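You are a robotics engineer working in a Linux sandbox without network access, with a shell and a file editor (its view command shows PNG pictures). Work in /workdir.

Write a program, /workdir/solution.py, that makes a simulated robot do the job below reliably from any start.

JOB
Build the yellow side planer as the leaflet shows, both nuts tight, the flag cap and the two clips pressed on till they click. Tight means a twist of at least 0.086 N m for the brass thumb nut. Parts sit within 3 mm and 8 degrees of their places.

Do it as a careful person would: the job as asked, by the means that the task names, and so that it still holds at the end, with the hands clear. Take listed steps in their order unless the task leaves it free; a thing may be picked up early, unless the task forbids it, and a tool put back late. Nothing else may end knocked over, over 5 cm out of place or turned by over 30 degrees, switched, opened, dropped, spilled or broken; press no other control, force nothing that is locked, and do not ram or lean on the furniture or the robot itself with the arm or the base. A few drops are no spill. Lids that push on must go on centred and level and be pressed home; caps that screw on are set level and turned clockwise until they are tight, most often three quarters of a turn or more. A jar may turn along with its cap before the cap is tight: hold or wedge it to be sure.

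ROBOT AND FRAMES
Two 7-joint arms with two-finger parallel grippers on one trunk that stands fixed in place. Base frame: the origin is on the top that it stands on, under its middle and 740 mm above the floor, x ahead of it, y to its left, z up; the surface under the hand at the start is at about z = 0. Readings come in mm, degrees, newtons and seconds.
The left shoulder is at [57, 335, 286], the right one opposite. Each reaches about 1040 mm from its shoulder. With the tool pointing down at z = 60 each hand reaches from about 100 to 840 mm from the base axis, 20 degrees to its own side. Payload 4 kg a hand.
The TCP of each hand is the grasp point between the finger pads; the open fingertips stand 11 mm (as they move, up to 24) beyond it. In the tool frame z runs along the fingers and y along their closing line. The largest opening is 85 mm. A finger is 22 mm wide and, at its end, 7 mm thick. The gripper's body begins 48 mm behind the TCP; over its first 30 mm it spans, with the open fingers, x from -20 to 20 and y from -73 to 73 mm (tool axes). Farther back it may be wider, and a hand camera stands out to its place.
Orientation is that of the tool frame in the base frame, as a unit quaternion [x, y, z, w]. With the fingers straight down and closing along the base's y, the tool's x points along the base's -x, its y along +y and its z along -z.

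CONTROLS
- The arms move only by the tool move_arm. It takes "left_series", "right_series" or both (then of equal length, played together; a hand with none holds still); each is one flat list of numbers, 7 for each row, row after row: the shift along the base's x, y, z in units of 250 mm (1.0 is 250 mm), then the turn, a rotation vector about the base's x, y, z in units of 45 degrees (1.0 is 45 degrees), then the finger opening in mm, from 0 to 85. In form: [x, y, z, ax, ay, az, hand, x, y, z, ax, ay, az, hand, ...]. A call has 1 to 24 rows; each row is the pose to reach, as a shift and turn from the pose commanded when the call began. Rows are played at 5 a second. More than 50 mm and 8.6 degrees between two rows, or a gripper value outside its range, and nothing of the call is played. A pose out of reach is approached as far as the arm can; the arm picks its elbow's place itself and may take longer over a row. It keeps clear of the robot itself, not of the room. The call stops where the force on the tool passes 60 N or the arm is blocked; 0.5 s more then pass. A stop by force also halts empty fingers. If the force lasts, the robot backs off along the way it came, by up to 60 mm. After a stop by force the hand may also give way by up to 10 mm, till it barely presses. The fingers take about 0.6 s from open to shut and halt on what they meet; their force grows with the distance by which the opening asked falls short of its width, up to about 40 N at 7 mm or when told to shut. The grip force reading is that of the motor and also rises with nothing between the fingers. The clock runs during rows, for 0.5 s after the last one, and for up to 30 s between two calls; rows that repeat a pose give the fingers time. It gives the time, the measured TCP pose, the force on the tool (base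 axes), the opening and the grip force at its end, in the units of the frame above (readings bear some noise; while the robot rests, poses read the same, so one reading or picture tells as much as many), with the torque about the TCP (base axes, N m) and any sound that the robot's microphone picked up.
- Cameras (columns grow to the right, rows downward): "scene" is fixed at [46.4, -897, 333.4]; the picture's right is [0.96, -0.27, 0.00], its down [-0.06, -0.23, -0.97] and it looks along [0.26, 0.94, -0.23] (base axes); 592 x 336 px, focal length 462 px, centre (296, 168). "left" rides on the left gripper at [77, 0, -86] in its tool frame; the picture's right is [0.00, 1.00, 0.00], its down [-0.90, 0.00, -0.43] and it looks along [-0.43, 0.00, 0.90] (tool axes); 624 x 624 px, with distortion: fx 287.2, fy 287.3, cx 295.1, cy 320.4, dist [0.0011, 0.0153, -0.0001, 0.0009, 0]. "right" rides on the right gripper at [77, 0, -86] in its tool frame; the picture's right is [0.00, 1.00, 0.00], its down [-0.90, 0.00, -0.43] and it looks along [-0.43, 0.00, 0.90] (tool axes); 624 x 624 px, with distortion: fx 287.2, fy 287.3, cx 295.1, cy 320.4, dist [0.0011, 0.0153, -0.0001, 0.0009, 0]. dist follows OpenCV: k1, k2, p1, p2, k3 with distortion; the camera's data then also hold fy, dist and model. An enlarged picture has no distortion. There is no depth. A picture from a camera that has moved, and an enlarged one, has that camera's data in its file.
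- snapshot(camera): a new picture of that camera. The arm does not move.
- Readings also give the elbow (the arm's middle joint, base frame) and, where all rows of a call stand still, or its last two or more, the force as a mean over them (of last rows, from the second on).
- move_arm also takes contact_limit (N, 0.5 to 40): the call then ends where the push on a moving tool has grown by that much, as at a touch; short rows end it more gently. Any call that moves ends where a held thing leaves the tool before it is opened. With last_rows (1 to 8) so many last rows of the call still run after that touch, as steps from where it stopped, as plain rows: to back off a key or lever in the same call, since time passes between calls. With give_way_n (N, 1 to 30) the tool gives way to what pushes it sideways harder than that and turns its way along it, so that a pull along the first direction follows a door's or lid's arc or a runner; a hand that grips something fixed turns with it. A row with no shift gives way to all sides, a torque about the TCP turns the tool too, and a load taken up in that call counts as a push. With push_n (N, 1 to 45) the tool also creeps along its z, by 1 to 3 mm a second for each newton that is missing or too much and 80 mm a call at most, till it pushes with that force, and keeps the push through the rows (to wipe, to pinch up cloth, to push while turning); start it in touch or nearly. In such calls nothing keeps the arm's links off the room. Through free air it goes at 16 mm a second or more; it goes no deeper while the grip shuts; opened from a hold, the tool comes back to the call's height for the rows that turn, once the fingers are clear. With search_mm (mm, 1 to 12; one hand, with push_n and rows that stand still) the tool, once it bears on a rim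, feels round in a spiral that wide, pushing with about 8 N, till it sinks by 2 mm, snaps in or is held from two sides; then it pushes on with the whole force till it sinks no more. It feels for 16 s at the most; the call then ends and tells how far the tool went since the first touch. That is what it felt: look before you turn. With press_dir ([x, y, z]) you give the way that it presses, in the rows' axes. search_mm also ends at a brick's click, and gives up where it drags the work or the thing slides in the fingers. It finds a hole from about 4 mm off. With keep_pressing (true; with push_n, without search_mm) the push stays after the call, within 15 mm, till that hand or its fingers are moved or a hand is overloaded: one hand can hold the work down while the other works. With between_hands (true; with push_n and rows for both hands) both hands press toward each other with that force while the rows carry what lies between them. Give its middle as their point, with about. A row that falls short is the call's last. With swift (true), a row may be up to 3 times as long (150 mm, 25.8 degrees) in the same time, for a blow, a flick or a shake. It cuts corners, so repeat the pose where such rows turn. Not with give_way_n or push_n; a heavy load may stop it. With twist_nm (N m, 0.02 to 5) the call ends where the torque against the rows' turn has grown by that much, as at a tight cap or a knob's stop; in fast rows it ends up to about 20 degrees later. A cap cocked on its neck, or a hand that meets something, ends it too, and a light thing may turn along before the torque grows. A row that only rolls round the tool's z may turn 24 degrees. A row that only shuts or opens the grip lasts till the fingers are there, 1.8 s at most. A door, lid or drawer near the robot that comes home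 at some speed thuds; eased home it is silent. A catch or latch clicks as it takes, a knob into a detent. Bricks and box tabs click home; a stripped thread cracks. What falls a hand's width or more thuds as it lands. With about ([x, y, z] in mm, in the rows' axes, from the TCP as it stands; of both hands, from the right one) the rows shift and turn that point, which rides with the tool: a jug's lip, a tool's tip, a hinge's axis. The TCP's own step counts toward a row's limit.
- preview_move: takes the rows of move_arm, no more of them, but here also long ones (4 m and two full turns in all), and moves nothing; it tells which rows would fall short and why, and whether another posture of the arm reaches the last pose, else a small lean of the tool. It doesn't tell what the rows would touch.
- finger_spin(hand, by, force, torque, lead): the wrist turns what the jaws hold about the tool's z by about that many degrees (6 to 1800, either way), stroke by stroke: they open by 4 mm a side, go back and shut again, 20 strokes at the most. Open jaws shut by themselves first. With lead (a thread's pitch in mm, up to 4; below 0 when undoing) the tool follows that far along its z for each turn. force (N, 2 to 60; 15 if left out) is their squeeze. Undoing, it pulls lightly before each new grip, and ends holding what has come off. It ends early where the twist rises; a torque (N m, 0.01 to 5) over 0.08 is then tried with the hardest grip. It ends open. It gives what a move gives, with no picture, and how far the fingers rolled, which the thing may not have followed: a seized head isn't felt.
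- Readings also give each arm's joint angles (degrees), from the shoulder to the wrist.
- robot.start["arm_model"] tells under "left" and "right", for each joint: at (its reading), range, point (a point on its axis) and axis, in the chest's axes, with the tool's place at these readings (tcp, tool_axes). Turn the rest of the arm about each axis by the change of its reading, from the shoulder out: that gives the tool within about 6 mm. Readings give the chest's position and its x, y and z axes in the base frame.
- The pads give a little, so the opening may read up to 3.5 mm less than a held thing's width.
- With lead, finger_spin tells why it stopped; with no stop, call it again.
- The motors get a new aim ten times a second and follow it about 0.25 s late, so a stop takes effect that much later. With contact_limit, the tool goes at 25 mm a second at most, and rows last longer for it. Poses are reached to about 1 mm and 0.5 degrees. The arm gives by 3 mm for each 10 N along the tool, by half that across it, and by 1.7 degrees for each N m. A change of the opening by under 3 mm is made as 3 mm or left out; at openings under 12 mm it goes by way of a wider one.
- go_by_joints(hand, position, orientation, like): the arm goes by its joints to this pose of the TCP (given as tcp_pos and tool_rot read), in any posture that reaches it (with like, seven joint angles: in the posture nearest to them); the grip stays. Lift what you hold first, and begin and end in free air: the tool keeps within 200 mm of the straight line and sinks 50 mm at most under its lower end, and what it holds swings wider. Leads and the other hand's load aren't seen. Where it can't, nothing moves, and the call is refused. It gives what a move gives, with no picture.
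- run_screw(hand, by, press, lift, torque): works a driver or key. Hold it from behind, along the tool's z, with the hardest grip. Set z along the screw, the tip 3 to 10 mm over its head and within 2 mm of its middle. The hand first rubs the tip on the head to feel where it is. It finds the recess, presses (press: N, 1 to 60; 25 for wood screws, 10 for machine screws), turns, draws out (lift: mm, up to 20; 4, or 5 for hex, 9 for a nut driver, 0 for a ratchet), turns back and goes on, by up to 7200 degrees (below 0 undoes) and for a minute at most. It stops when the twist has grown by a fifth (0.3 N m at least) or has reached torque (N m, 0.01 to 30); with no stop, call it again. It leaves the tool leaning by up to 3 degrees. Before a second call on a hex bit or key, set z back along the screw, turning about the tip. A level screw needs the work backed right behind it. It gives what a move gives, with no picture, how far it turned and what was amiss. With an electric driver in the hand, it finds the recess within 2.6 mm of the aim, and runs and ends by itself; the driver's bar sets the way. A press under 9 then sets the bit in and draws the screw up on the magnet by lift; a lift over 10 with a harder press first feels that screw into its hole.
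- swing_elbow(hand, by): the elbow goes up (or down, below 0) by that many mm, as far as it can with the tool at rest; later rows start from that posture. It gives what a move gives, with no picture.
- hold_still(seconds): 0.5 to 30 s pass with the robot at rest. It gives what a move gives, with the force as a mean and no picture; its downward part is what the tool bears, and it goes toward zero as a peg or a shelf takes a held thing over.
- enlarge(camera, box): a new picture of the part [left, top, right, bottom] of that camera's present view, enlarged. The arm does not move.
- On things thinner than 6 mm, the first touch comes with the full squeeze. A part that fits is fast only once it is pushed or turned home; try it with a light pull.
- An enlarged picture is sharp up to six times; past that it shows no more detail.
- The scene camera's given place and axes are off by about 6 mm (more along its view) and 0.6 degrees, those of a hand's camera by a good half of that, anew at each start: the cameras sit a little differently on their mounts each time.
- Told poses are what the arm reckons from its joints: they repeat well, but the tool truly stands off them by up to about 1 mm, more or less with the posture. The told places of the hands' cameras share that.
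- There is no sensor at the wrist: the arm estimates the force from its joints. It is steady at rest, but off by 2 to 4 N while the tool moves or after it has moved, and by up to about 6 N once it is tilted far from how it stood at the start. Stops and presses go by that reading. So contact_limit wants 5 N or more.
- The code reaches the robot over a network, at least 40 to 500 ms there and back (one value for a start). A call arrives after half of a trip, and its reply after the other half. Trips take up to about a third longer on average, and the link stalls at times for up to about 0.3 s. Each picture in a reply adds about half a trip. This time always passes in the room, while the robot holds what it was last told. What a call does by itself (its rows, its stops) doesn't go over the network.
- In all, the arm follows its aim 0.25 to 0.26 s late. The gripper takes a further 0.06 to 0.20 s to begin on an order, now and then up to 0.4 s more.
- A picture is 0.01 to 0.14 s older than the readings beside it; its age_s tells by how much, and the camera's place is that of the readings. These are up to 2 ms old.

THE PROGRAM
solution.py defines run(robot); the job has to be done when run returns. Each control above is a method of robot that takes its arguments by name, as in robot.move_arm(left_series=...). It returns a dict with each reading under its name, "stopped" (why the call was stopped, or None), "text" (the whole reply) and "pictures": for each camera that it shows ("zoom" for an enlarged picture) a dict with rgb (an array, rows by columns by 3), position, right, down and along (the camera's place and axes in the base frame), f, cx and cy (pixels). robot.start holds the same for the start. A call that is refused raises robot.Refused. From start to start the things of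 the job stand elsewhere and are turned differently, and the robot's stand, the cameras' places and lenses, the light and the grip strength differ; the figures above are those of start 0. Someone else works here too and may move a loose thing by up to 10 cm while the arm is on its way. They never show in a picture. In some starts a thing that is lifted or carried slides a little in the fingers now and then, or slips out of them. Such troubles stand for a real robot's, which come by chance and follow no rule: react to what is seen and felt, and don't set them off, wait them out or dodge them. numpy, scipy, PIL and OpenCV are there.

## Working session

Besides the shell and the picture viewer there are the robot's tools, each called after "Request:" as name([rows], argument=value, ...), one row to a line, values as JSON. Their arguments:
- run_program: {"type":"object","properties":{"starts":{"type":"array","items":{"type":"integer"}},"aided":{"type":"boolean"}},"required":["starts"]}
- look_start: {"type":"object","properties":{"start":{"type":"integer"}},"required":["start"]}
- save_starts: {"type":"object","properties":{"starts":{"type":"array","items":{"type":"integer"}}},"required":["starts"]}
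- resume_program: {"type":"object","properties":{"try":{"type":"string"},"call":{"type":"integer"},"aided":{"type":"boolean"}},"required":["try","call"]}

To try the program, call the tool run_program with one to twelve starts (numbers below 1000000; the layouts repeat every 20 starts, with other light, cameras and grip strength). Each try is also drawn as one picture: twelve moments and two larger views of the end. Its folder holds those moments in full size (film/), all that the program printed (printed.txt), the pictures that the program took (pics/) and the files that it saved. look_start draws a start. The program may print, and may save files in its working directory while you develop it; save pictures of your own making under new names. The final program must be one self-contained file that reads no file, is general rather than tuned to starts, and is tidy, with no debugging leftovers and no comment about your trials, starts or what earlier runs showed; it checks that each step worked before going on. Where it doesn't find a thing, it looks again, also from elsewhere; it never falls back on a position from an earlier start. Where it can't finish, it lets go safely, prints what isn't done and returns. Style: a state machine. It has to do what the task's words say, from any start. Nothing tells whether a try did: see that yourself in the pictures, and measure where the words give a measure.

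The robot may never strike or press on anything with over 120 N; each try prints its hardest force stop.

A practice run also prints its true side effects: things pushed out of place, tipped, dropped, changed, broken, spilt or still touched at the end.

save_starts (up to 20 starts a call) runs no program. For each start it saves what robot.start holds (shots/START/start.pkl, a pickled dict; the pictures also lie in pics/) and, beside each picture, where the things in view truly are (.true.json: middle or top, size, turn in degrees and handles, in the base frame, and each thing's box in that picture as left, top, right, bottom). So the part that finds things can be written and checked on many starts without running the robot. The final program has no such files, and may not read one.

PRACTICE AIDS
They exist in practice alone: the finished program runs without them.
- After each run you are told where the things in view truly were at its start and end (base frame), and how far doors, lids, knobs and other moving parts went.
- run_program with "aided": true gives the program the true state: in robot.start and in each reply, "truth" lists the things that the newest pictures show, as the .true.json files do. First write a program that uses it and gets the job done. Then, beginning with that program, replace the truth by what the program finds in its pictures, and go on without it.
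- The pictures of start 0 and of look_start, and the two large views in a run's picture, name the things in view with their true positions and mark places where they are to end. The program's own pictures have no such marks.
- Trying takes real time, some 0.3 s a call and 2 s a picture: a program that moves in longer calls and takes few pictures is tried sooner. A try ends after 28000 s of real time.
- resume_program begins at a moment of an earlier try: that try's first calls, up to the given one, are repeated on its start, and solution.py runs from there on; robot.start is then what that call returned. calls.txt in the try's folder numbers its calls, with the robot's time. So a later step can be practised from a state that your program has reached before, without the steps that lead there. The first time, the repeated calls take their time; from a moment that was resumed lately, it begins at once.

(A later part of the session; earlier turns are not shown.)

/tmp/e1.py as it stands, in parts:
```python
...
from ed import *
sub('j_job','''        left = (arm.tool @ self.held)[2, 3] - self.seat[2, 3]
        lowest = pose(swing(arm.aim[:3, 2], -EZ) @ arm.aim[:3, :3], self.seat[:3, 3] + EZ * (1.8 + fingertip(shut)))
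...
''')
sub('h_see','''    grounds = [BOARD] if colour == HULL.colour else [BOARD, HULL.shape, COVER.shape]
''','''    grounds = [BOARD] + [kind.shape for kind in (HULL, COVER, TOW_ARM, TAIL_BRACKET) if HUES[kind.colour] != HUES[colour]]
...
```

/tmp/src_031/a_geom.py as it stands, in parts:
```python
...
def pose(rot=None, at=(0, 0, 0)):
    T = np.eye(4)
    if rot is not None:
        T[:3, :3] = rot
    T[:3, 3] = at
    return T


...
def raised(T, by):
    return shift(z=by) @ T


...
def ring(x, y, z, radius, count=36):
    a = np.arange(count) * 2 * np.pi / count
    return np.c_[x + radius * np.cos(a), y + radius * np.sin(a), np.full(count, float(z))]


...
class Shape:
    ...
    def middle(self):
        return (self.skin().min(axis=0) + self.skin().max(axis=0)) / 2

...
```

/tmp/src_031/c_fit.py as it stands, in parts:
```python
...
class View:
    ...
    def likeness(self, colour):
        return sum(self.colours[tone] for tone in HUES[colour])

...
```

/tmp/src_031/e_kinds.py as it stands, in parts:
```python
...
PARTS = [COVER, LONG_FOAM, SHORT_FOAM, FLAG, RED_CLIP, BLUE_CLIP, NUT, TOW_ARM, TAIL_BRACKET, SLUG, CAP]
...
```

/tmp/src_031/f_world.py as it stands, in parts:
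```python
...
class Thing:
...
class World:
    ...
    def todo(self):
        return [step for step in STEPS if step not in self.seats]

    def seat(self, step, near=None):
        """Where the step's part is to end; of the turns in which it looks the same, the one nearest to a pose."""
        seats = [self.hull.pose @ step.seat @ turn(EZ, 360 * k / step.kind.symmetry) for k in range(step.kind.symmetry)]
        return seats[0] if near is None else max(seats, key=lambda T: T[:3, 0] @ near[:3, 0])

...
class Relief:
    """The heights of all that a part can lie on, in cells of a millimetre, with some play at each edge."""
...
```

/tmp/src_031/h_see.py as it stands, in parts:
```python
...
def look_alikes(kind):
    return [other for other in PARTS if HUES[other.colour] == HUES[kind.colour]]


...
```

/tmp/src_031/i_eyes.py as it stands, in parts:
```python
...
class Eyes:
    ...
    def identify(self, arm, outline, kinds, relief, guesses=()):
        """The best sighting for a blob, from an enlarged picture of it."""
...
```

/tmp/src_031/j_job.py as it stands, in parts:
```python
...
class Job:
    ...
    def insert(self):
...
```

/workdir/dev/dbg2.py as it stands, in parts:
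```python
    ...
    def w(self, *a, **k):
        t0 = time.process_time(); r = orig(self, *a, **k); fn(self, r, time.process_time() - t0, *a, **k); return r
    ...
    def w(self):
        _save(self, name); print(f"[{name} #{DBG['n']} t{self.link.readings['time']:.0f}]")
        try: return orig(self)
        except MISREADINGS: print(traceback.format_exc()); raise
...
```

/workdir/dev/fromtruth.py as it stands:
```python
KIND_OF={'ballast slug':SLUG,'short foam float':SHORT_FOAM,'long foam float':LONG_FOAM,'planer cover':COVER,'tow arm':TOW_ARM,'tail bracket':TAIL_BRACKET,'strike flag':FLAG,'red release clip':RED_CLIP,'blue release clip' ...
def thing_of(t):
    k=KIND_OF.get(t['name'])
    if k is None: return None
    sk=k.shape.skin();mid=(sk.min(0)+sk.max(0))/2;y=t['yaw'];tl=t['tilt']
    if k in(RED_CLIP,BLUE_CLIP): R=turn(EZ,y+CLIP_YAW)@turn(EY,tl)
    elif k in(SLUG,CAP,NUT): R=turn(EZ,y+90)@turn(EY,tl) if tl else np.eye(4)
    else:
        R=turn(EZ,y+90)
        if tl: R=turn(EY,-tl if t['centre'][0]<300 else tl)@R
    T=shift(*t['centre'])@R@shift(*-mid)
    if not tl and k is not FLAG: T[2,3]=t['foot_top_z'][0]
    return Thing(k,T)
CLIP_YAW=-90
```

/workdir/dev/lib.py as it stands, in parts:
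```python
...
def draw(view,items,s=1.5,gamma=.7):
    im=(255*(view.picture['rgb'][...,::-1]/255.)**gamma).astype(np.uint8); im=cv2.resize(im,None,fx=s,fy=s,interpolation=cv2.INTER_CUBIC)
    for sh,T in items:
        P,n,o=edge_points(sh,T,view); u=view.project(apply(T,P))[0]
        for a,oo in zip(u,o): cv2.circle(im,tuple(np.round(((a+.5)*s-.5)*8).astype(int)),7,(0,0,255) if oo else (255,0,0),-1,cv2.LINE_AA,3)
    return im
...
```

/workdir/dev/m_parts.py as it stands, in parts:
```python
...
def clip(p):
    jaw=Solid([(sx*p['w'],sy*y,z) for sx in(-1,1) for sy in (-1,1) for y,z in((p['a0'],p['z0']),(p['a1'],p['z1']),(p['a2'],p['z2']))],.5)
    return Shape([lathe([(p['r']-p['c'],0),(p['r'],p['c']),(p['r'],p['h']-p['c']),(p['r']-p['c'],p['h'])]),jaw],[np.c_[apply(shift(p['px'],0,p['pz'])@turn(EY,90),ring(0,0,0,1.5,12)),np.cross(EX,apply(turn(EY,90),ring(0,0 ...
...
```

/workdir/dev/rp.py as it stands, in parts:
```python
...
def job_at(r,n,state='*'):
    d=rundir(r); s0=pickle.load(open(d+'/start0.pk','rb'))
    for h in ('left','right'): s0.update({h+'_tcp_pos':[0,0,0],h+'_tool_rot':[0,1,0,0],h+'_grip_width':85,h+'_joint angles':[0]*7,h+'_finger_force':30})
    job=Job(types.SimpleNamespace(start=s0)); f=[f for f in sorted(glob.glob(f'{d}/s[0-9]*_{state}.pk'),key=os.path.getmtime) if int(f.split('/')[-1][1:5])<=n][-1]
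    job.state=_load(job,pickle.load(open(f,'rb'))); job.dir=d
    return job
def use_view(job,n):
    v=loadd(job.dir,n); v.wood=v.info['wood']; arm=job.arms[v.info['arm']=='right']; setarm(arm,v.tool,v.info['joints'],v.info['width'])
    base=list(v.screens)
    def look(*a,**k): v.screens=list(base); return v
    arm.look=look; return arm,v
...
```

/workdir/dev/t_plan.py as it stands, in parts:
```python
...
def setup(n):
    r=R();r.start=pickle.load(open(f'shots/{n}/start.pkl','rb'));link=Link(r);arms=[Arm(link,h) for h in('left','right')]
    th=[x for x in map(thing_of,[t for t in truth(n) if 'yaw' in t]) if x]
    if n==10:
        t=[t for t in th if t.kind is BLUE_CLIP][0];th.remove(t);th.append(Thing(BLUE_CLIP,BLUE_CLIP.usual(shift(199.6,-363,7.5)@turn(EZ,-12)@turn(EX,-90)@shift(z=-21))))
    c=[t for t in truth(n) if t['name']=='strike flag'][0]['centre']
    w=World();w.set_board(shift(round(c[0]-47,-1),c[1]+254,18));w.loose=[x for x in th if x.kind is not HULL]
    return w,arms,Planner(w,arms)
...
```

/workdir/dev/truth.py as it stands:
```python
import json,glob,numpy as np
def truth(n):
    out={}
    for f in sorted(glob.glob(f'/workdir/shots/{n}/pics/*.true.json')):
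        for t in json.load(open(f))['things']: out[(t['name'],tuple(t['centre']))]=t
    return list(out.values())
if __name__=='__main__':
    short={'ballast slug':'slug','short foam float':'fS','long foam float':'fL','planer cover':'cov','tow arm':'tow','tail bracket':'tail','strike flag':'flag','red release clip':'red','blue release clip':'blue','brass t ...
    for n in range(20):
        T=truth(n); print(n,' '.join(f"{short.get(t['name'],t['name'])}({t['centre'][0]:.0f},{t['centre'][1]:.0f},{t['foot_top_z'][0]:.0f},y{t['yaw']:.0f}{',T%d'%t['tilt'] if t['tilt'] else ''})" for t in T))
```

```bash
cd /workdir; sed -i "s#sub('j_job'#sub('src/j_job.py'#; s#sub('h_see'#sub('src/h_see.py'#" /tmp/e1.py; python3 /tmp/e1.py; cat dev/lib.py; cat > dev/t_id.py <<'E'
# replay of an identify call: run n kindname x y z
from rp import *
r,n=sys.argv[1],int(sys.argv[2]); kind=next(k for k in PARTS if sys.argv[3] in k.name); near=np.array([float(a) for a in sys.argv[4:7]])
job=job_at(r,n); arm,v=use_view(job,n); w=job.world
if len(sys.argv)>7: w.loose=[]
guesses=[Thing(step.kind, raised(w.seat(step), by)) for step in w.todo if step.kind is w.todo[0].kind for by in (0, step.kind.engages/2)]
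s=job.eyes.identify(arm, ring(*near,8), look_alikes(kind), Relief(w), guesses)
print(s.thing.kind.name,s.thing.middle.round(1),s.thing.pose[2,:3].round(2),f's{s.support:.2f} f{s.fill:.2f} v{s.seen:.2f} w{s.worth:.2f}')
cv2.imwrite('v/a.png',np.hstack([draw(v,[(s.thing.kind.shape,s.thing.pose)],1),cv2.cvtColor((v.likeness(kind.colour).clip(0,1)*255).astype('u1'),8)]))
E
python3 dev/t_id.py 031_start105 345 nut 344 -99 57
```

```text
import pickle,sys,glob,os
from scipy.spatial import cKDTree
PIXEL_ORIGIN=0.0; EDGE_FLOOR=0.012; EDGE_DOUBT=4.0
for _f in sorted(glob.glob('/workdir/src/*.py')):
    exec(compile(open(_f).read(),_f,'exec'))
np.set_printoptions(precision=2,suppress=True,linewidth=200)
def told(p): 
    R=np.c_[p['right'],p['down'],p['along']]; U,_,V=np.linalg.svd(R); return pose(U@V,p['position'])
def load(f): return pickle.load(open(f if f.endswith('.pkl') else f+'.pkl','rb'))
def draw(view,items,s=1.5,gamma=.7):
    im=(255*(view.picture['rgb'][...,::-1]/255.)**gamma).astype(np.uint8); im=cv2.resize(im,None,fx=s,fy=s,interpolation=cv2.INTER_CUBIC)
    for sh,T in items:
        P,n,o=edge_points(sh,T,view); u=view.project(apply(T,P))[0]
        for a,oo in zip(u,o): cv2.circle(im,tuple(np.round(((a+.5)*s-.5)*8).astype(int)),7,(0,0,255) if oo else (255,0,0),-1,cv2.LINE_AA,3)
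    return im
def tile(ims,cols,out=None):
    h=max(i.shape[0] for i in ims);w=max(i.shape[1] for i in ims)
    ims=[cv2.copyMakeBorder(i,0,h-i.shape[0],0,w-i.shape[1],0) for i in ims]
    while len(ims)%cols: ims.append(ims[0]*0)
    im=np.vstack([np.hstack(ims[k:k+cols]) for k in range(0,len(ims),cols)])
    if out: cv2.imwrite(out,im)
    return im
def bundle(make,par,views,Ts,free,sig,iters=6,spread0=.6,shared=False,verbose=True):
    """fit shape parameters and per-view (or one shared) pose"""
    par=dict(par); Ts=[T.copy() for T in Ts]; T0=[T.copy() for T in Ts]
    n=1 if shared else len(views)
    for it in range(iters):
        spread=max(.15,spread0*.65**it); sh=make(par); A=[];b=[]
        shs=[make({**par,k:par[k]+1e-3}) for k in free]
        for i,v in enumerate(views):
            j=0 if shared else i; T=Ts[j]
            e=Edges(sh,T,v,2*spread+.3)
            if not len(e.points): continue
            m,w,sl=e.pulls(T,spread); J=np.zeros((len(m),len(free)+6*n)); J[:,len(free)+6*j:len(free)+6*j+6]=sl
            for k,s2 in enumerate(shs):
                P2=edge_points(s2,T,v)[0]; d,idx=cKDTree(P2).query(e.points)
                J[:,k]=np.where(d<.05,np.sum(((P2[idx]-e.points)@T[:3,:3].T)*sl[:,:3],1)/1e-3,0)
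            J[:,:len(free)]=np.clip(J[:,:len(free)],-3,3)
            A.append(J*np.sqrt(w)[:,None]/.3);b.append(m*np.sqrt(w)/.3)
        res=np.concatenate(b)*.3
        for j in range(n):
            J=np.zeros((6,len(free)+6*n));J[:,len(free)+6*j:len(free)+6*j+6]=np.diag(1/np.array(sig,float));A.append(J);b.append(step_between(Ts[j],T0[j])/sig)
        J=np.zeros((len(free),len(free)+6*n));J[:,:len(free)]=np.eye(len(free))*2;A.append(J);b.append(np.zeros(len(free)))
        x=np.linalg.lstsq(np.vstack(A),np.concatenate(b),rcond=None)[0]
        for k,name in enumerate(free): par[name]+=x[k]
        for j in range(n): Ts[j]=nudged(Ts[j],x[len(free)+6*j:len(free)+6*j+6])
    if verbose: print({k:round(float(par[k]),2) for k in free},'rms',res.std())
    return par,Ts
_a=np.radians(25.5); NOM=pose(np.c_[[0,1,0],[-np.cos(_a),0,-np.sin(_a)],[-np.sin(_a),0,np.cos(_a)]],[77,0,-86])
def tool_of(p,h): return pose(told(p)[:3,:3]@NOM[:3,:3].T,p['state'][h+'_tcp_pos'])
def view0(f,h):
    X,H=pickle.load(open('/workdir/dev/he.pk','rb'))[h,'tcp']; p=load(f)
    return View(p,shift(330,-40,30)@inv(H)@tool_of(p,h)@X)
def rectv(v,T,eu,ev,ur,vr,s,O=(0,0,0),grid=5,lab=10,gamma=.6):
    uu,vv=np.meshgrid(np.arange(ur[0],ur[1],1/s),np.arange(vr[0],vr[1],1/s))
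    P=apply(T,np.array(O,float)+uu[...,None]*np.array(eu,float)+vv[...,None]*np.array(ev,float))
    u=v.project(P)[0].astype(np.float32)
    im=cv2.remap(v.picture['rgb'],u[...,0],u[...,1],cv2.INTER_CUBIC)[...,::-1].copy()
    im=(255*(im/255.)**gamma).astype(np.uint8); o=im.copy()
    for a in range(int(np.ceil(ur[0]/grid))*grid,int(ur[1]),grid):
        x=int(round((a-ur[0])*s)); cv2.line(o,(x,0),(x,im.shape[0]),(255,255,0) if a%lab else (255,0,255),1)
    for a in range(int(np.ceil(vr[0]/grid))*grid,int(vr[1]),grid):
        y=int(round((a-vr[0])*s)); cv2.line(o,(0,y),(im.shape[1],y),(255,255,0) if a%lab else (255,0,255),1)
    im=cv2.addWeighted(im,.8,o,.2,0)
    for a in range(int(np.ceil(ur[0]/lab))*lab,int(ur[1]),lab): cv2.putText(im,str(a),(int((a-ur[0])*s)-8,10),0,.35,(255,255,255),1)
    for a in range(int(np.ceil(vr[0]/lab))*lab,int(vr[1]),lab): cv2.putText(im,str(a),(0,int((a-vr[0])*s)+3),0,.35,(255,255,255),1)
    return im
def view0(f,h):
    X,H=pickle.load(open('/workdir/dev/he.pk','rb'))[h,'cam']; p=load(f)
    return View(p,shift(330,-40,31)@inv(H)@told(p)@X)
def loadv(run,n,inhand=False):
    d=glob.glob(f'/workdir/runs/{run:03d}*')[0];p=pickle.load(open(f'{d}/v{n:04d}.pk','rb'));p['rgb']=cv2.imread(f'{d}/v{n:04d}.png')[...,::-1].copy()
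    v=View(p,p['camera'],[(hand_shape(round(p['width'],1)),p['tool'])],p['tool']);v.info=p
    return v
thumb nut [ 343.4 -100.1   61.9] [ 0. -0.  1.] s0.82 f0.77 v1.00 w1.86
```

```bash
cd /workdir; sed -n '/== flag cap/,$p' runs/031_start115/log.txt | grep -E '^==|confirm|inhand|^[A-Z_]+:|surveyed|feel|single|id#.*cap' | cut -c1-200 | head -90; ls runs/031_start115/s*CHOOSE* | tail -22 | tr '\n' ' '; cat dev/t_plan.py
```

```text
== flag cap[178.3 -78.5   6.8] up[-1.  0. -0.] l c0.8 lean 1/0 w14/26 g0.2 VIA [443.9 235.2  25. ] up[-1.  0.  0.]  7s
   confirm#412 flag cap[178.  -76.6   6.7] up[-1. -0. -0.] s0.88 f0.78 v1.00 w2.09 d[-0.3  2.  -0.1 -0.   0.1 -0.5]
   feel#414 free d[-0.2 -0.1 -0.1  0.1 -0.1  0.3] F[ 0.4 -0.7  2.8]
   inhand#417 d[-0.1  0.   0.4  0.  -0.3  0. ] s0.91 n98 w12.9 0.1s
   inhand#420 d[-0.2  0.   0.3  0.  -0.2  0. ] s0.93 n98 w12.9 0.1s
   feel#422 free d[ 0.3 -0.1  1.7  0.1 -0.1 -0.3] F[ 0.3 -0.1  5.1]
== flag cap[449.9 235.1  25.1] up[-1.  0.  0.] l c0.7 lean 0/0 w14/26 g0.0 VIA [443.9 235.2  25. ] up[-1.  0.  0.]  4s
   confirm#426 flag cap[450.3 235.4  24.9] up[-1. -0. -0.] s0.88 f0.77 v1.00 w2.10 d[ 0.4  0.3 -0.1  0.   0.1 -0.4]
   feel#428 free d[-0.6 -0.  -0.2 -0.1 -0.3  0.1] F[ 1.7 -0.6  2.5]
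   inhand#431 d[ 0.   0.1  0.5  0.  -0.7  0. ] s0.90 n104 w13.6 0.1s
   inhand#433 d[-0.2  0.   0.4 -0.  -0.3  0. ] s0.94 n108 w13.9 0.1s
   feel#435 free d[-0.1 -0.1  1.6 -0.2 -0.2 -0.3] F[ 0.4 -0.2  4. ]
== flag cap[449.9 235.1  25.1] up[-1.  0.  0.] l c0.9 lean 10/10 w14/26 g0.2 VIA [443.9 235.2  25. ] up[-1.  0.  0.]  4s
   confirm#441 flag cap[448.8 235.4  24.9] up[-1. -0. -0.] s0.85 f0.80 v1.00 w2.15 d[-1.1  0.3 -0.2  0.   0.  -0.4]
   feel#443 free d[ 0.  -0.2 -0.3  0.  -0.  -0.1] F[-0.3  0.1  2.2]
   inhand#446 d[-1.4  0.1  1.9 -0.   2.3 -0.1] s0.98 n97 w12.9 0.6s
   inhand#448 d[-0.1  0.   0.1 -0.   0.1 -0. ] s0.98 n97 w12.9 0.1s
   feel#450 free d[ 0.7  0.6  0.6 -0.1 -0.   0.2] F[0.3 2.9 4.5]
== flag cap[449.9 235.1  25.1] up[-1.  0.  0.] l c1.1 lean 10/10 w14/26 g0.2 VIA [444.7 232.2  25. ] up[-1.  0.  0.]  3s
   confirm#456 flag cap[450.  235.5  25. ] up[-1.  0. -0.] s0.84 f0.76 v1.00 w2.01 d[ 0.1  0.3 -0.1 -0.   0.   0.4]
   feel#458 free d[-0.2 -0.5 -0.1  0.1 -0.2 -0.3] F[0.5 0.1 0.9]
   inhand#461 d[ 0.2  0.   0.3  0.   0.3 -0. ] s0.90 n96 w12.9 0.1s
   inhand#463 d[-0.1  0.   0.1  0.   0.2 -0. ] s0.90 n96 w12.9 0.1s
   feel#465 hit d[-0.   0.4  1.9 -0.  -0.2 -0.1] F[3.5 0.  2.5]
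== flag cap[449.9 235.1  25.1] up[-1.  0.  0.] l c6.1 lean 36/53 w14/38 g1.2 VIA [449.9 235.1  18. ] up[0. 0. 1.] skew 11s
   confirm#471 flag cap[450.9 235.5  25. ] up[-1.  0. -0.] s0.87 f0.79 v1.00 w1.95 d[ 0.9  0.3 -0.1 -0.   0.   0.2]
   feel#473 free d[ 0.1 -0.1 -0.1  0.2 -0.1  0.1] F[2.2 0.6 2.1]
   inhand#476 d[ 0.2  0.   0.9 -0.1  3.1  0.2] s0.74 n71 w13.3 0.5s
   inhand#479 d[ 0.4  0.1  0.9 -0.1  1.6  0.1] s0.82 n60 w11.9 0.5s
   feel#481 free d[-0.1 -0.2  0.  -0.  -0.3  0.3] F[ 0.4 -0.5  1.8]
== flag cap[450.  325.1  25.1] up[-1.  0.  0.] l c5.7 lean 53/37 w14/26 g0.9 VIA [450.  235.1  18. ] up[0. 0. 1.]  6s
   confirm#486 flag cap[454.1 320.8  24.9] up[-1. -0. -0.] s0.88 f0.83 v1.00 w1.98 d[  6.2  -6.3  -0.2   0.   -0.  -26.9]
== flag cap[454.1 320.8  24.9] up[-1. -0. -0.] r c7.1 lean 53/37 w14/26 g0.9 VIA [449.9 235.2  18. ] up[0. 0. 1.]  2s
   confirm#491 flag cap[454.  321.1  24.8] up[-1.  0. -0.] s0.86 f0.82 v1.00 w2.09 d[-0.2  0.4 -0.1  0.  -0.   0.8]
   feel#493 free d[-0.1 -0.   0.2  0.1  0.2 -0.1] F[ 0.8  1.  -0.9]
GRASP: the fingers did not shut on the flag cap
   id#510 flag cap[629.2 284.3   6. ] up[ 0. -0.  1.] s0.59 f0.66 v1.00 w1.08 UNSURE 2.7s
   surveyed; missing {'flag cap': 1} clutter 1
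CHOOSE: no flag cap is to be seen
   id#556 flag cap[629.3 284.1   6. ] up[0. 0. 1.] s0.63 f0.66 v1.00 w1.12 UNSURE 2.6s
   surveyed; missing {'flag cap': 1} clutter 1
CHOOSE: no flag cap is to be seen
   id#598 flag cap[629. 284.   6.] up[ 0. -0.  1.] s0.58 f0.64 v1.00 w1.06 UNSURE 2.7s
   surveyed; missing {'flag cap': 1} clutter 1
CHOOSE: no flag cap is to be seen
   id#644 flag cap[629.4 284.1   6. ] up[0. 0. 1.] s0.62 f0.65 v1.00 w1.10 UNSURE 2.6s
   surveyed; missing {'flag cap': 1} clutter 1
CHOOSE: no flag cap is to be seen
runs/031_start115/s0133_CHOOSE.pk runs/031_start115/s0149_CHOOSE.pk runs/031_start115/s0169_CHOOSE.pk runs/031_start115/s0192_CHOOSE.pk runs/031_start115/s0212_CHOOSE.pk runs/031_start115/s0222_CHOOSE.pk runs/031_start115/s0242_CHOOSE.pk runs/031_start115/s0264_CHOOSE.pk runs/031_start115/s0282_CHOOSE.pk runs/031_start115/s0332_CHOOSE.pk runs/031_start115/s0385_CHOOSE.pk runs/031_start115/s0407_CHOOSE.pk runs/031_start115/s0424_CHOOSE.pk runs/031_start115/s0437_CHOOSE.pk runs/031_start115/s0452_CHOOSE.pk runs/031_start115/s0467_CHOOSE.pk runs/031_start115/s0483_CHOOSE.pk runs/031_start115/s0486_CHOOSE.pk runs/031_start115/s0542_CHOOSE.pk runs/031_start115/s0584_CHOOSE.pk runs/031_start115/s0630_CHOOSE.pk runs/031_start115/s0676_CHOOSE.pk from lib import *
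exec(open('dev/fromtruth.py').read())
from truth import truth
import time
class R:
    Refused=Exception
def setup(n):
    r=R();r.start=pickle.load(open(f'shots/{n}/start.pkl','rb'));link=Link(r);arms=[Arm(link,h) for h in('left','right')]
    th=[x for x in map(thing_of,[t for t in truth(n) if 'yaw' in t]) if x]
    if n==10:
        t=[t for t in th if t.kind is BLUE_CLIP][0];th.remove(t);th.append(Thing(BLUE_CLIP,BLUE_CLIP.usual(shift(199.6,-363,7.5)@turn(EZ,-12)@turn(EX,-90)@shift(z=-21))))
    c=[t for t in truth(n) if t['name']=='strike flag'][0]['centre']
    w=World();w.set_board(shift(round(c[0]-47,-1),c[1]+254,18));w.loose=[x for x in th if x.kind is not HULL]
    return w,arms,Planner(w,arms)
def desc(p):
    pick=p.thing.pose@p.grip.taking;e=PP.place_cost(p.thing,p.grip,p.goal)[1]
    return f"{p.arm.name[0]} c{p.cost:.1f} l{lean(pick):.0f}/{lean(p.goal.pose@p.grip.tool):.0f} w{p.grip.width:.0f}/{p.opening:.0f}"+(f" e{e:.0f}" if e else '')+(' skew' if np.abs(p.grip.tool-p.grip.taking).max()>.01 else '')+f" g{p.grip.cost:.1f}"
def play(w,P,n):
    global PP;PP=P;out=[]
    for st in STEPS:
        t0=time.time();c=[t for t in w.loose if t.kind is st.kind];via=''
        for hop in range(4):
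            if not c: break
            ok=[x for x in (Search(P,t,P.seats(st)).run() for t in c) if x] if len(c)>1 else []
            p=min(ok,key=lambda p:p.cost) if ok else next(filter(None,(P.plan(t,st,[]) for t in c)),None)
            if not p: out.append(f'**{st.kind.name[:6]} NONE {via} {c[0].middle.round()} {time.time()-t0:.0f}s**');w.loose.remove(c[0]);break
            w.loose.remove(p.thing)
            if p.goal.step:
                if p.cost>2.5 or via or time.time()-t0>5: out.append(f"{st.kind.name[:6]}:{via}{desc(p)} {time.time()-t0:.0f}s")
                break
            via+=f'VIA[{p.thing.middle.round()[:2]} {desc(p)}] ';c=[Thing(st.kind,p.goal.pose)];w.loose+=c
        else: out.append(f'**{st.kind.name[:6]} LOOP {via}**');w.loose.remove(c[0])
        w.build_in(st,w.seat(st))
    print(n,'\n   '.join(out),flush=True)
if __name__=='__main__':
  for n in map(int,sys.argv[1:]):
    w,arms,P=setup(n);play(w,P,n)
```

```bash
cd /workdir; cat > /tmp/t1.py <<'E'
import sys; sys.path.insert(0,'dev')
from t_plan import *
for n in range(20):
    w,arms,P=setup(n)
    print(n,'; '.join(f"{t.kind.name[:9]} {np.degrees(np.arccos(np.clip(t.pose[2,2],-1,1))):.0f} {t.middle.round()}" for t in w.loose if abs(t.pose[2,2]-1)>.01 and 'clip' not in t.kind.name))
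E
python3 /tmp/t1.py; grep -h "VIA" runs/0{28,31}_*/log.txt | cut -c1-170
```

```text
0 
1 
2 
3 
4 
5 
6 
7 
8 
9 
10 
11 
12 tail brac 22 [ 486. -406.   25.]
13 
14 
15 slug 90 [176. 277.   7.]; long foam 10 [164. 202.  19.]; flag cap 90 [177. -78.   7.]
16 short foa 25 [137. 126.  18.]
17 
18 
19 
== thumb nut[ 113.6 -255.1    6.3] up[0. 0. 1.] l c3.2 lean 20/20 w18/30 g0.2 VIA [400.5 120.8  18. ] up[0. 0. 1.]  13s
== blue clip[ 177.7 -423.9   25.5] up[-1. -0. -0.] r c1.3 lean 18/20 w15/27 g0.2 VIA [403.6 125.4  25.9] up[-1.  0.  0.]  1s
== flag cap[ 291.5 -186.8   24.6] up[-1.  -0.2 -0.1] r c2.8 lean 11/10 w14/26 g0.9 VIA [399.8 132.   25. ] up[-1.  0.  0.]  4s
== flag cap[ 291.4 -186.6   22.8] up[-1.  -0.2 -0. ] r c4.0 lean 10/10 w14/26 g2.2 VIA [399.8 132.   25. ] up[-1.  0.  0.] skew 4s
== flag cap[399.7 126.   25.1] up[-1.  0.  0.] l c5.5 lean 53/37 w14/26 g0.9 VIA [399.7 126.   18. ] up[0. 0. 1.]  4s
== flag cap[ 151.8 -316.5    6. ] up[0. 0. 1.] l c3.8 lean 20/20 w14/26 g0.2 VIA [436.4 194.4  18. ] up[0. 0. 1.]  15s
== red clip[ 194.  -249.4    7.5] up[ 0.  1. -0.] l c6.0 lean 10/10 w42/54 g3.9 VIA [446.7 212.4  25.9] up[0. 1. 0.] skew 6s
== thumb nut[398.3  18.6  24.3] up[-0.  0.  1.] l c1.0 lean 0/0 w18/30 g0.6 VIA [450.1 249.8  18. ] up[0. 0. 1.]  3s
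== flag cap[183.2  85.7   5.7] up[ 0.1 -0.1 -1. ] r c1.4 lean 4/10 w14/22 g0.2 VIA [450.1 249.8  30. ] up[-0.  0. -1.]  4s
== blue clip[ 221.2 -319.8   25.3] up[-1.  -0.  -0.1] r c1.3 lean 17/20 w15/27 g0.2 VIA [453.2 224.4  25.9] up[-1.  0.  0.]  1s
== blue clip[ 186.6 -329.2    7.5] up[-1.  0. -0.] l c4.6 lean 8/10 w15/20 g1.0 VIA [453.7 224.8  25.9] up[-1.  0.  0.]  8s
== red clip[ 216.4 -253.7   25.2] up[-1.  0. -0.] l c1.2 lean 8/10 w15/27 g0.2 VIA [399.9 145.9  25.9] up[-1.  0.  0.]  1s
== blue clip[ 142.3 -378.6    7.6] up[-1.  0. -0.] r c7.5 lean 37/37 w42/54 g4.2 VIA [389.5 107.   25.9] up[-1.  0.  0.] skew 7s
== thumb nut[383.4 -62.2  35.9] up[-1.  0.  0.] l c5.2 lean 35/53 w18/30 g1.9 VIA [450.5 244.7  18. ] up[0. 0. 1.] skew 3s
== thumb nut[385.8 -67.6  28. ] up[-0.6  0.   0.8] r c3.1 lean 14/30 w18/30 g0.9 VIA [450.5 244.7  18. ] up[0. 0. 1.]  2s
== thumb nut[384.7 -67.6  28.2] up[ 0.4 -0.2  0.9] r c3.7 lean 13/10 w18/30 g2.2 VIA [450.5 244.7  18. ] up[0. 0. 1.] skew 14s
== thumb nut[383.7 -67.8  29.2] up[ 0.  -0.3  1. ] r c3.2 lean 3/0 w18/30 g2.2 VIA [450.5 244.7  18. ] up[0. 0. 1.] skew 12s
== thumb nut[384.3 -67.9  29.4] up[ 0.5 -0.1  0.9] r c4.3 lean 13/20 w18/30 g2.2 VIA [450.5 244.7  18. ] up[0. 0. 1.] skew 22s
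== slug[177.2 276.8   7.4] up[-1. -0.  0.] r c1.9 lean 10/10 w15/27 g0.0 VIA [ 473.8 -275.4   25.4] up[-1.  0.  0.]  5s
== flag cap[178.2 -77.5   6.8] up[-1.  -0.2 -0. ] r c2.1 lean 9/0 w14/26 g0.2 VIA [429.4 189.6  25. ] up[-1.  0.  0.]  7s
== flag cap[176.4 -77.9   4.6] up[-1.  -0.2 -0. ] l c3.0 lean 4/0 w14/32 g1.2 VIA [429.4 189.6  25. ] up[-1.  0.  0.] skew 7s
== flag cap[435.4 189.6  25.1] up[-1.  0.  0.] l c6.4 lean 36/53 w14/38 g1.2 VIA [450.5 279.5  18. ] up[0. 0. 1.] skew 10s
== flag cap[435.4 189.6  25.1] up[-1.  0.  0.] l c5.3 lean 37/53 w14/38 g0.2 VIA [450.5 279.5  18. ] up[0. 0. 1.]  3s
== flag cap[437.5 188.7  23.7] up[ 0.  -0.1 -1. ] l c0.9 lean 6/0 w14/26 g0.2 VIA [435.3 189.6  30. ] up[-0.  0. -1.]  3s
== thumb nut[ 251.5 -395.6   24.3] up[-0.  0.  1.] r c0.8 lean 10/10 w18/30 g0.2 VIA [384.8  99.2  18. ] up[0. 0. 1.]  1s
== red clip[ 147.8 -239.5    7.2] up[-1.  0. -0.] l c6.3 lean 19/20 w42/47 g4.0 VIA [384.8 120.1  25.9] up[-1.  0.  0.] skew 6s
== red clip[ 158.6 -248.5   11.5] up[-1.  -0.   0.1] l c6.5 lean 22/30 w16/28 g3.1 VIA [366.7 109.7  25.9] up[-1.  0.  0.] skew 9s
== red clip[ 155.9 -248.6    6.5] up[-1.  0. -0.] l c7.8 lean 21/20 w16/28 g3.4 VIA [366.7 109.7  25.9] up[-1.  0.  0.] skew 10s
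== slug[152.8 286.    9. ] up[-0.  0.  1.] r c3.7 lean 20/20 w15/23 g1.0 VIA [ 400.  -145.2   18. ] up[0. 0. 1.]  11s
== red clip[ 128.1 -268.7    7.5] up[-1.  0. -0.] r c7.8 lean 37/37 w42/47 g3.0 VIA [390.1 106.8  25.9] up[-1.  0.  0.]  20s
== blue clip[ 222.8 -352.3   25.6] up[-1.  0. -0.] l c1.3 lean 2/0 w15/27 g0.0 VIA [410.9 106.8  25.9] up[-1.  0.  0.]  1s
== blue clip[ 234.9 -325.7   25.5] up[-1.  0. -0.] l c1.1 lean 2/0 w15/27 g0.0 VIA [452.9 195.3  25.9] up[-1.  0.  0.]  1s
== red clip[ 198.6 -248.2   18. ] up[-0.8 -0.1 -0.6] l c3.6 lean 6/37 w16/28 g1.8 VIA [447.  216.3  25.9] up[-1.  0.  0.]  2s
== red clip[434.3 236.2  23.1] up[-1.  -0.1 -0. ] l c1.5 lean 6/0 w15/33 g0.2 VIA [447.  216.3  25.9] up[-1.  0.  0.]  1s
== blue clip[ 167.5 -292.4    7.5] up[-1.  0. -0.] l c1.6 lean 18/20 w15/27 g0.2 VIA [457.4 234.4  25.9] up[-1.  0.  0.]  1s
== red clip[148.4 -71.6  18.5] up[-0.8 -0.1 -0.6] l c1.4 lean 16/20 w15/27 g0.2 VIA [418.3 113.7  25.9] up[-1.  0.  0.]  1s
== blue clip[ 221.  -340.1   26. ] up[-1.  0. -0.] l c1.9 lean 10/10 w15/27 g0.2 VIA [400.2 145.   25.9] up[-1.  0.  0.]  1s
== blue clip[ 193.8 -379.1   17.5] up[-0.8 -0.3 -0.5] r c6.0 lean 28/53 w15/39 g1.2 VIA [417.2 174.9  25.9] up[-1.  0.  0.]  3s
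== blue clip[ 183.  -394.     7.5] up[ 0.  1. -0.] r c3.7 lean 28/30 w14/26 g0.9 VIA [453.3 174.9  25.9] up[0. 1. 0.]  1s
== thumb nut[ 392.4 -185.9   34.9] up[-1.  0. -0.] l c6.5 lean 40/53 w18/30 g1.2 VIA [451.6 249.6  18. ] up[0. 0. 1.] skew 3s
== thumb nut[ 338.7 -128.    35.6] up[-1.  -0.  -0.3] r c1.4 lean 6/10 w18/30 g0.6 VIA [446.2 252.7  27. ] up[-1.  0.  0.]  6s
== thumb nut[ 338.7 -128.1   35.5] up[-1.  -0.  -0.3] r c1.4 lean 7/10 w18/30 g0.6 VIA [446.2 252.7  27. ] up[-1.  0.  0.]  5s
== thumb nut[ 338.7 -127.5   35.4] up[-1.  -0.  -0.3] r c1.4 lean 5/10 w18/30 g0.6 VIA [446.2 252.7  27. ] up[-1.  0.  0.]  5s
== thumb nut[ 338.7 -127.6   35.5] up[-1.  -0.  -0.3] r c1.4 lean 6/10 w18/30 g0.6 VIA [446.2 252.7  27. ] up[-1.  0.  0.]  6s
== blue clip[ 287.9 -330.5   25.3] up[-1.   0.1 -0. ] r c1.5 lean 10/10 w15/27 g0.2 VIA [456.  234.8  25.9] up[-1.  0.  0.]  1s
== red clip[ 251.  -254.3   25.4] up[-1.   0.1 -0. ] l c1.2 lean 5/0 w15/27 g0.2 VIA [443.4 219.2  25.9] up[-1.  0.  0.]  1s
== red clip[432.  199.9  22.4] up[-1.  -0.1 -0.1] l c1.3 lean 5/0 w15/33 g0.2 VIA [443.4 219.2  25.9] up[-1.  0.  0.]  1s
== blue clip[ 161.2 -380.6    7.5] up[-0.  1. -0.] r c4.7 lean 35/37 w14/26 g0.9 VIA [451.1 175.7  25.9] up[0. 1. 0.]  2s
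== slug[201.6 348.8   9. ] up[0. 0. 1.] r c5.4 lean 10/10 w15/27 g1.4 VIA [ 465.6 -304.5   18. ] up[0. 0. 1.]  19s
== slug[201.6 285.9   9. ] up[-0.  0.  1.] r c2.6 lean 10/10 w15/27 g1.0 VIA [ 465.6 -304.5   18. ] up[0. 0. 1.]  8s
== red clip[259.3 -55.2  25.5] up[-1.  0. -0.] l c0.3 lean 2/0 w15/23 g0.0 VIA [424.3 217.4  25.9] up[-1.  0.  0.]  1s
== blue clip[ 199.1 -363.5    7.5] up[-0.  1. -0.] r c7.1 lean 43/45 w16/34 g2.2 VIA [434.8 214.6  25.9] up[0. 1. 0.]  1s
== red clip[ 188.2 -208.1    7.5] up[-0.  1. -0.] l c4.4 lean 2/0 w42/47 g2.0 VIA [417.2 174.4  25.9] up[0. 1. 0.]  1s
== slug[176.7 276.3   7.4] up[-1. -0. -0.] r c1.9 lean 10/10 w15/27 g0.0 VIA [ 473.7 -274.8   25.4] up[-1.  0.  0.]  5s
== flag cap[178.3 -78.5   6.8] up[-1.  0. -0.] l c0.8 lean 1/0 w14/26 g0.2 VIA [443.9 235.2  25. ] up[-1.  0.  0.]  7s
== flag cap[449.9 235.1  25.1] up[-1.  0.  0.] l c0.7 lean 0/0 w14/26 g0.0 VIA [443.9 235.2  25. ] up[-1.  0.  0.]  4s
== flag cap[449.9 235.1  25.1] up[-1.  0.  0.] l c0.9 lean 10/10 w14/26 g0.2 VIA [443.9 235.2  25. ] up[-1.  0.  0.]  4s
== flag cap[449.9 235.1  25.1] up[-1.  0.  0.] l c1.1 lean 10/10 w14/26 g0.2 VIA [444.7 232.2  25. ] up[-1.  0.  0.]  3s
== flag cap[449.9 235.1  25.1] up[-1.  0.  0.] l c6.1 lean 36/53 w14/38 g1.2 VIA [449.9 235.1  18. ] up[0. 0. 1.] skew 11s
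== flag cap[450.  325.1  25.1] up[-1.  0.  0.] l c5.7 lean 53/37 w14/26 g0.9 VIA [450.  235.1  18. ] up[0. 0. 1.]  6s
== flag cap[454.1 320.8  24.9] up[-1. -0. -0.] r c7.1 lean 53/37 w14/26 g0.9 VIA [449.9 235.2  18. ] up[0. 0. 1.]  2s
== thumb nut[ 251.9 -395.6   24.3] up[-0.  0.  1.] r c0.8 lean 10/10 w18/30 g0.2 VIA [385.6 100.1  18. ] up[0. 0. 1.]  1s
== red clip[ 148.3 -239.3    6.8] up[-1.   0.  -0.1] l c6.1 lean 19/20 w42/47 g4.0 VIA [385.6 121.   25.9] up[-1.  0.  0.] skew 6s
== red clip[ 143.1 -248.2    7.6] up[-1.  0. -0.] l c9.4 lean 28/20 w16/24 g3.8 VIA [385.6 121.   25.9] up[-1.  0.  0.] skew 14s
== red clip[ 143.1 -248.2    7.6] up[-1.  0. -0.] l c9.4 lean 28/20 w16/24 g3.8 VIA [385.6 121.   25.9] up[-1.  0.  0.] skew 14s
== blue clip[ 232.8 -515.1   26.3] up[-1. -0.  0.] r c0.3 lean 10/10 w15/27 g0.0 VIA [403.7  89.7  25.9] up[-1.  0.  0.]  1s
== red clip[ 218.1 -306.8   25.4] up[-1.   0.1 -0. ] l c1.4 lean 8/10 w15/27 g0.2 VIA [445.8 217.5  25.9] up[-1.  0.  0.]  1s
```

```bash
cd /workdir; python3 dev/t_id.py 031_start115 510 cap 629 284 8; sed -n '/#494/,/#542/p' runs/031_start115/log.txt | grep -E 'id#|go_by' | cut -c1-120; python3 - <<'E'
import cv2
a=cv2.imread('/workdir/v/a.png'); cv2.imwrite('/workdir/v/a.jpg',cv2.resize(a,None,fx=.7,fy=.7))
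E
```

```text
flag cap [629.  284.5   6.9] [-1. -0. -0.] s0.82 f0.73 v1.00 w1.26
  #497 t1483 go_by_ r  p[ 254.  -559.5  525.5] F[ 0.3  0.9 -0.5] M[-0.03, 0.01, 0.14] w25.8 g0.1 dq[ 5.1 -0.1  3.7 -0.3 
  #498 t1492 go_by_ l  p[284.4 150.2 396.2] F[ 1.2 -0.2  1.5] M[0.22, 0.22, -0.23] w25.2 g0.0 dq[-1.2 -0.  -1.4 -0.4  0.
  #502 t1503 go_by_ l  p[342.6 432.1 525.7] F[ 0.  -0.1  0.1] M[0.12, 0.02, -0.13] w85.3 g0.0 dq[ 4.5  0.   3.5 -0.4  0.
  #503 t1512 go_by_ r  p[ 284.9 -279.9  396.1] F[ 0.1 -0.7 -1.1] M[0.1, -0.25, 0.09] w25.8 g0.0 dq[-1.1  0.3 -0.7 -0.4 -
   id#506 slug[ 472.8 -652.4    7.4] up[-1. -0.  0.] s0.16 f0.20 v1.00 w0.51 UNSURE 2.8s
  #507 t1527 go_by_ r  p[ 254.1 -559.5  526.2] F[ 0.9  1.3 -1.2] M[-0.02, 0.17, 0.05] w85.3 g0.1 dq[ 4.4  0.   3.3 -0.5 
  #508 t1536 go_by_ l  p[399.6 330.4 395.5] F[ 0.9 -0.3  1.2] M[0.27, 0.18, 0.0] w85.3 g0.0 dq[ 0.2 -0.8  1.3 -0.1 -0.7 
   id#510 flag cap[629.2 284.3   6. ] up[ 0. -0.  1.] s0.59 f0.66 v1.00 w1.08 UNSURE 2.7s
  #511 t1550 go_by_ l  p[342.5 431.7 525.7] F[1.7 0.4 0.9] M[0.24, 0.16, 0.11] w85.3 g0.0 dq[ 0.3 -0.1  0.2 -0.2  0.1  0
  #512 t1559 go_by_ r  p[ 400.  -450.   396.2] F[0.9 1.2 0.4] M[-0.15, -0.02, 0.01] w85.3 g0.1 dq[-0.8 -0.2 -1.1 -0.3  0
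   id#514 slug[ 447.7 -654.2    7.4] up[-1. -0.  0.] s0.25 f0.34 v1.00 w0.64 UNSURE 2.8s
   id#515 slug[ 515.1 -654.2    7.4] up[-1.  0. -0.] s0.44 f0.47 v1.00 w0.88 UNSURE 2.5s
   id#516 slug[ 163.6 -653.8    7.4] up[-1. -0.  0.] s0.23 f0.22 v1.00 w0.52 UNSURE 2.6s
   id#517 slug[ 259.2 -653.8    7.4] up[-1.  0. -0.] s0.28 f0.24 v1.00 w0.61 UNSURE 1.8s
   id#518 slug[ 270.7 -653.9    7.4] up[-1.  0.  0.] s0.27 f0.19 v1.00 w0.48 UNSURE 1.4s
   id#519 slug[ 217.4 -653.7    7.4] up[-1. -0. -0.] s0.27 f0.29 v1.00 w0.64 UNSURE 2.8s
  #520 t1586 go_by_ r  p[ 254.1 -559.1  526. ] F[-0.2  1.5 -1.1] M[0.08, -0.25, -0.01] w85.3 g0.1 dq[ 3.3  0.1  2.4 -0.6
  #521 t1594 go_by_ l  p[369.2   0.5 251.8] F[1.  0.2 0.9] M[0.04, 0.13, 0.0] w85.3 g0.0 dq[-2.3 -0.2 -3.1 -0.   1.2  0.
  #523 t1602 go_by_ l  p[342.6 432.1 525.3] F[ 1.4 -1.8  0.1] M[0.49, 0.19, -0.02] w85.3 g0.2 dq[ 2.   0.1  1.6 -0.4  0.
  #524 t1611 go_by_ r  p[ 369.7 -150.1  252. ] F[ 0.7  0.2 -1.5] M[0.11, -0.12, 0.08] w85.3 g0.0 dq[-2.  -0.  -2.5 -0.3 
  #526 t1620 go_by_ r  p[ 254.7 -558.9  526.4] F[ 0.6  1.2 -1.2] M[0.07, 0.14, -0.03] w85.3 g0.0 dq[ 1.9  0.1  1.1 -0.6 
  #527 t1628 go_by_ l  p[329.3  60.1 351.8] F[ 1.6 -0.7  1. ] M[0.14, 0.17, 0.12] w85.3 g0.1 dq[-2.9 -0.1 -3.6 -0.2  0.6
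  #529 t1637 go_by_ l  p[342.4 431.5 525.8] F[ 1.7 -0.4 -0.3] M[0.21, 0.08, -0.12] w85.3 g0.1 dq[ 2.1 -0.1  1.6 -0.4  0.
  #530 t1644 go_by_ r  p[ 329.6 -190.   352.6] F[0.2 2.4 0.1] M[-0.17, -0.18, -0.16] w85.3 g0.1 dq[-21.8   0.3 -21.5  -0
  #532 t1651 go_by_ r  p[ 253.7 -559.2  525.6] F[ 0.1  1.  -0.3] M[0.01, -0.07, -0.17] w85.3 g0.1 dq[ 3.   0.   2.3 -0.4
  #533 t1657 go_by_ l  p[329.7 330.2 302.3] F[ 0.8 -0.6  1.3] M[0.26, 0.32, -0.05] w85.3 g0.0 dq[-1.6 -0.3 -1.5 -0.1 -0.
   id#535 tail brack[747.6 384.6   7.8] up[-1.   0.1 -0.2] s0.61 f0.68 v0.60 w1.12 UNSURE 2.4s
  #536 t1666 go_by_ l  p[343.  431.8 526.2] F[ 0.9 -0.8  0. ] M[0.2, 0.0, -0.05] w85.3 g0.0 dq[ 3.6  0.3  2.9 -0.7  0.5 
  #537 t1673 go_by_ r  p[ 330.1 -420.1  301.7] F[-1.1  1.9 -0.9] M[-0.25, -0.36, 0.23] w85.3 g0.1 dq[-5.1  0.1 -5.3 -0.4
   id#539 tow arm[ 758.7 -492.6    7.3] up[ 1.   0.  -0.1] s0.29 f0.78 v0.93 w0.94 UNSURE 2.1s
   id#540 slug[ 404.4 -653.1    9. ] up[-0.  0.  1.] s0.22 f0.11 v1.00 w0.28 UNSURE 2.5s
   id#541 tail brack[ -78.5 -465.1    7. ] up[ 1.  -0.  -0.2] s0.50 f0.89 v0.47 w1.15 UNSURE 1.8s
   id#542 slug[ 641.1 -649.5    7.4] up[-1. -0. -0.] s0.17 f0.07 v1.00 w0.09 UNSURE 1.3s
```

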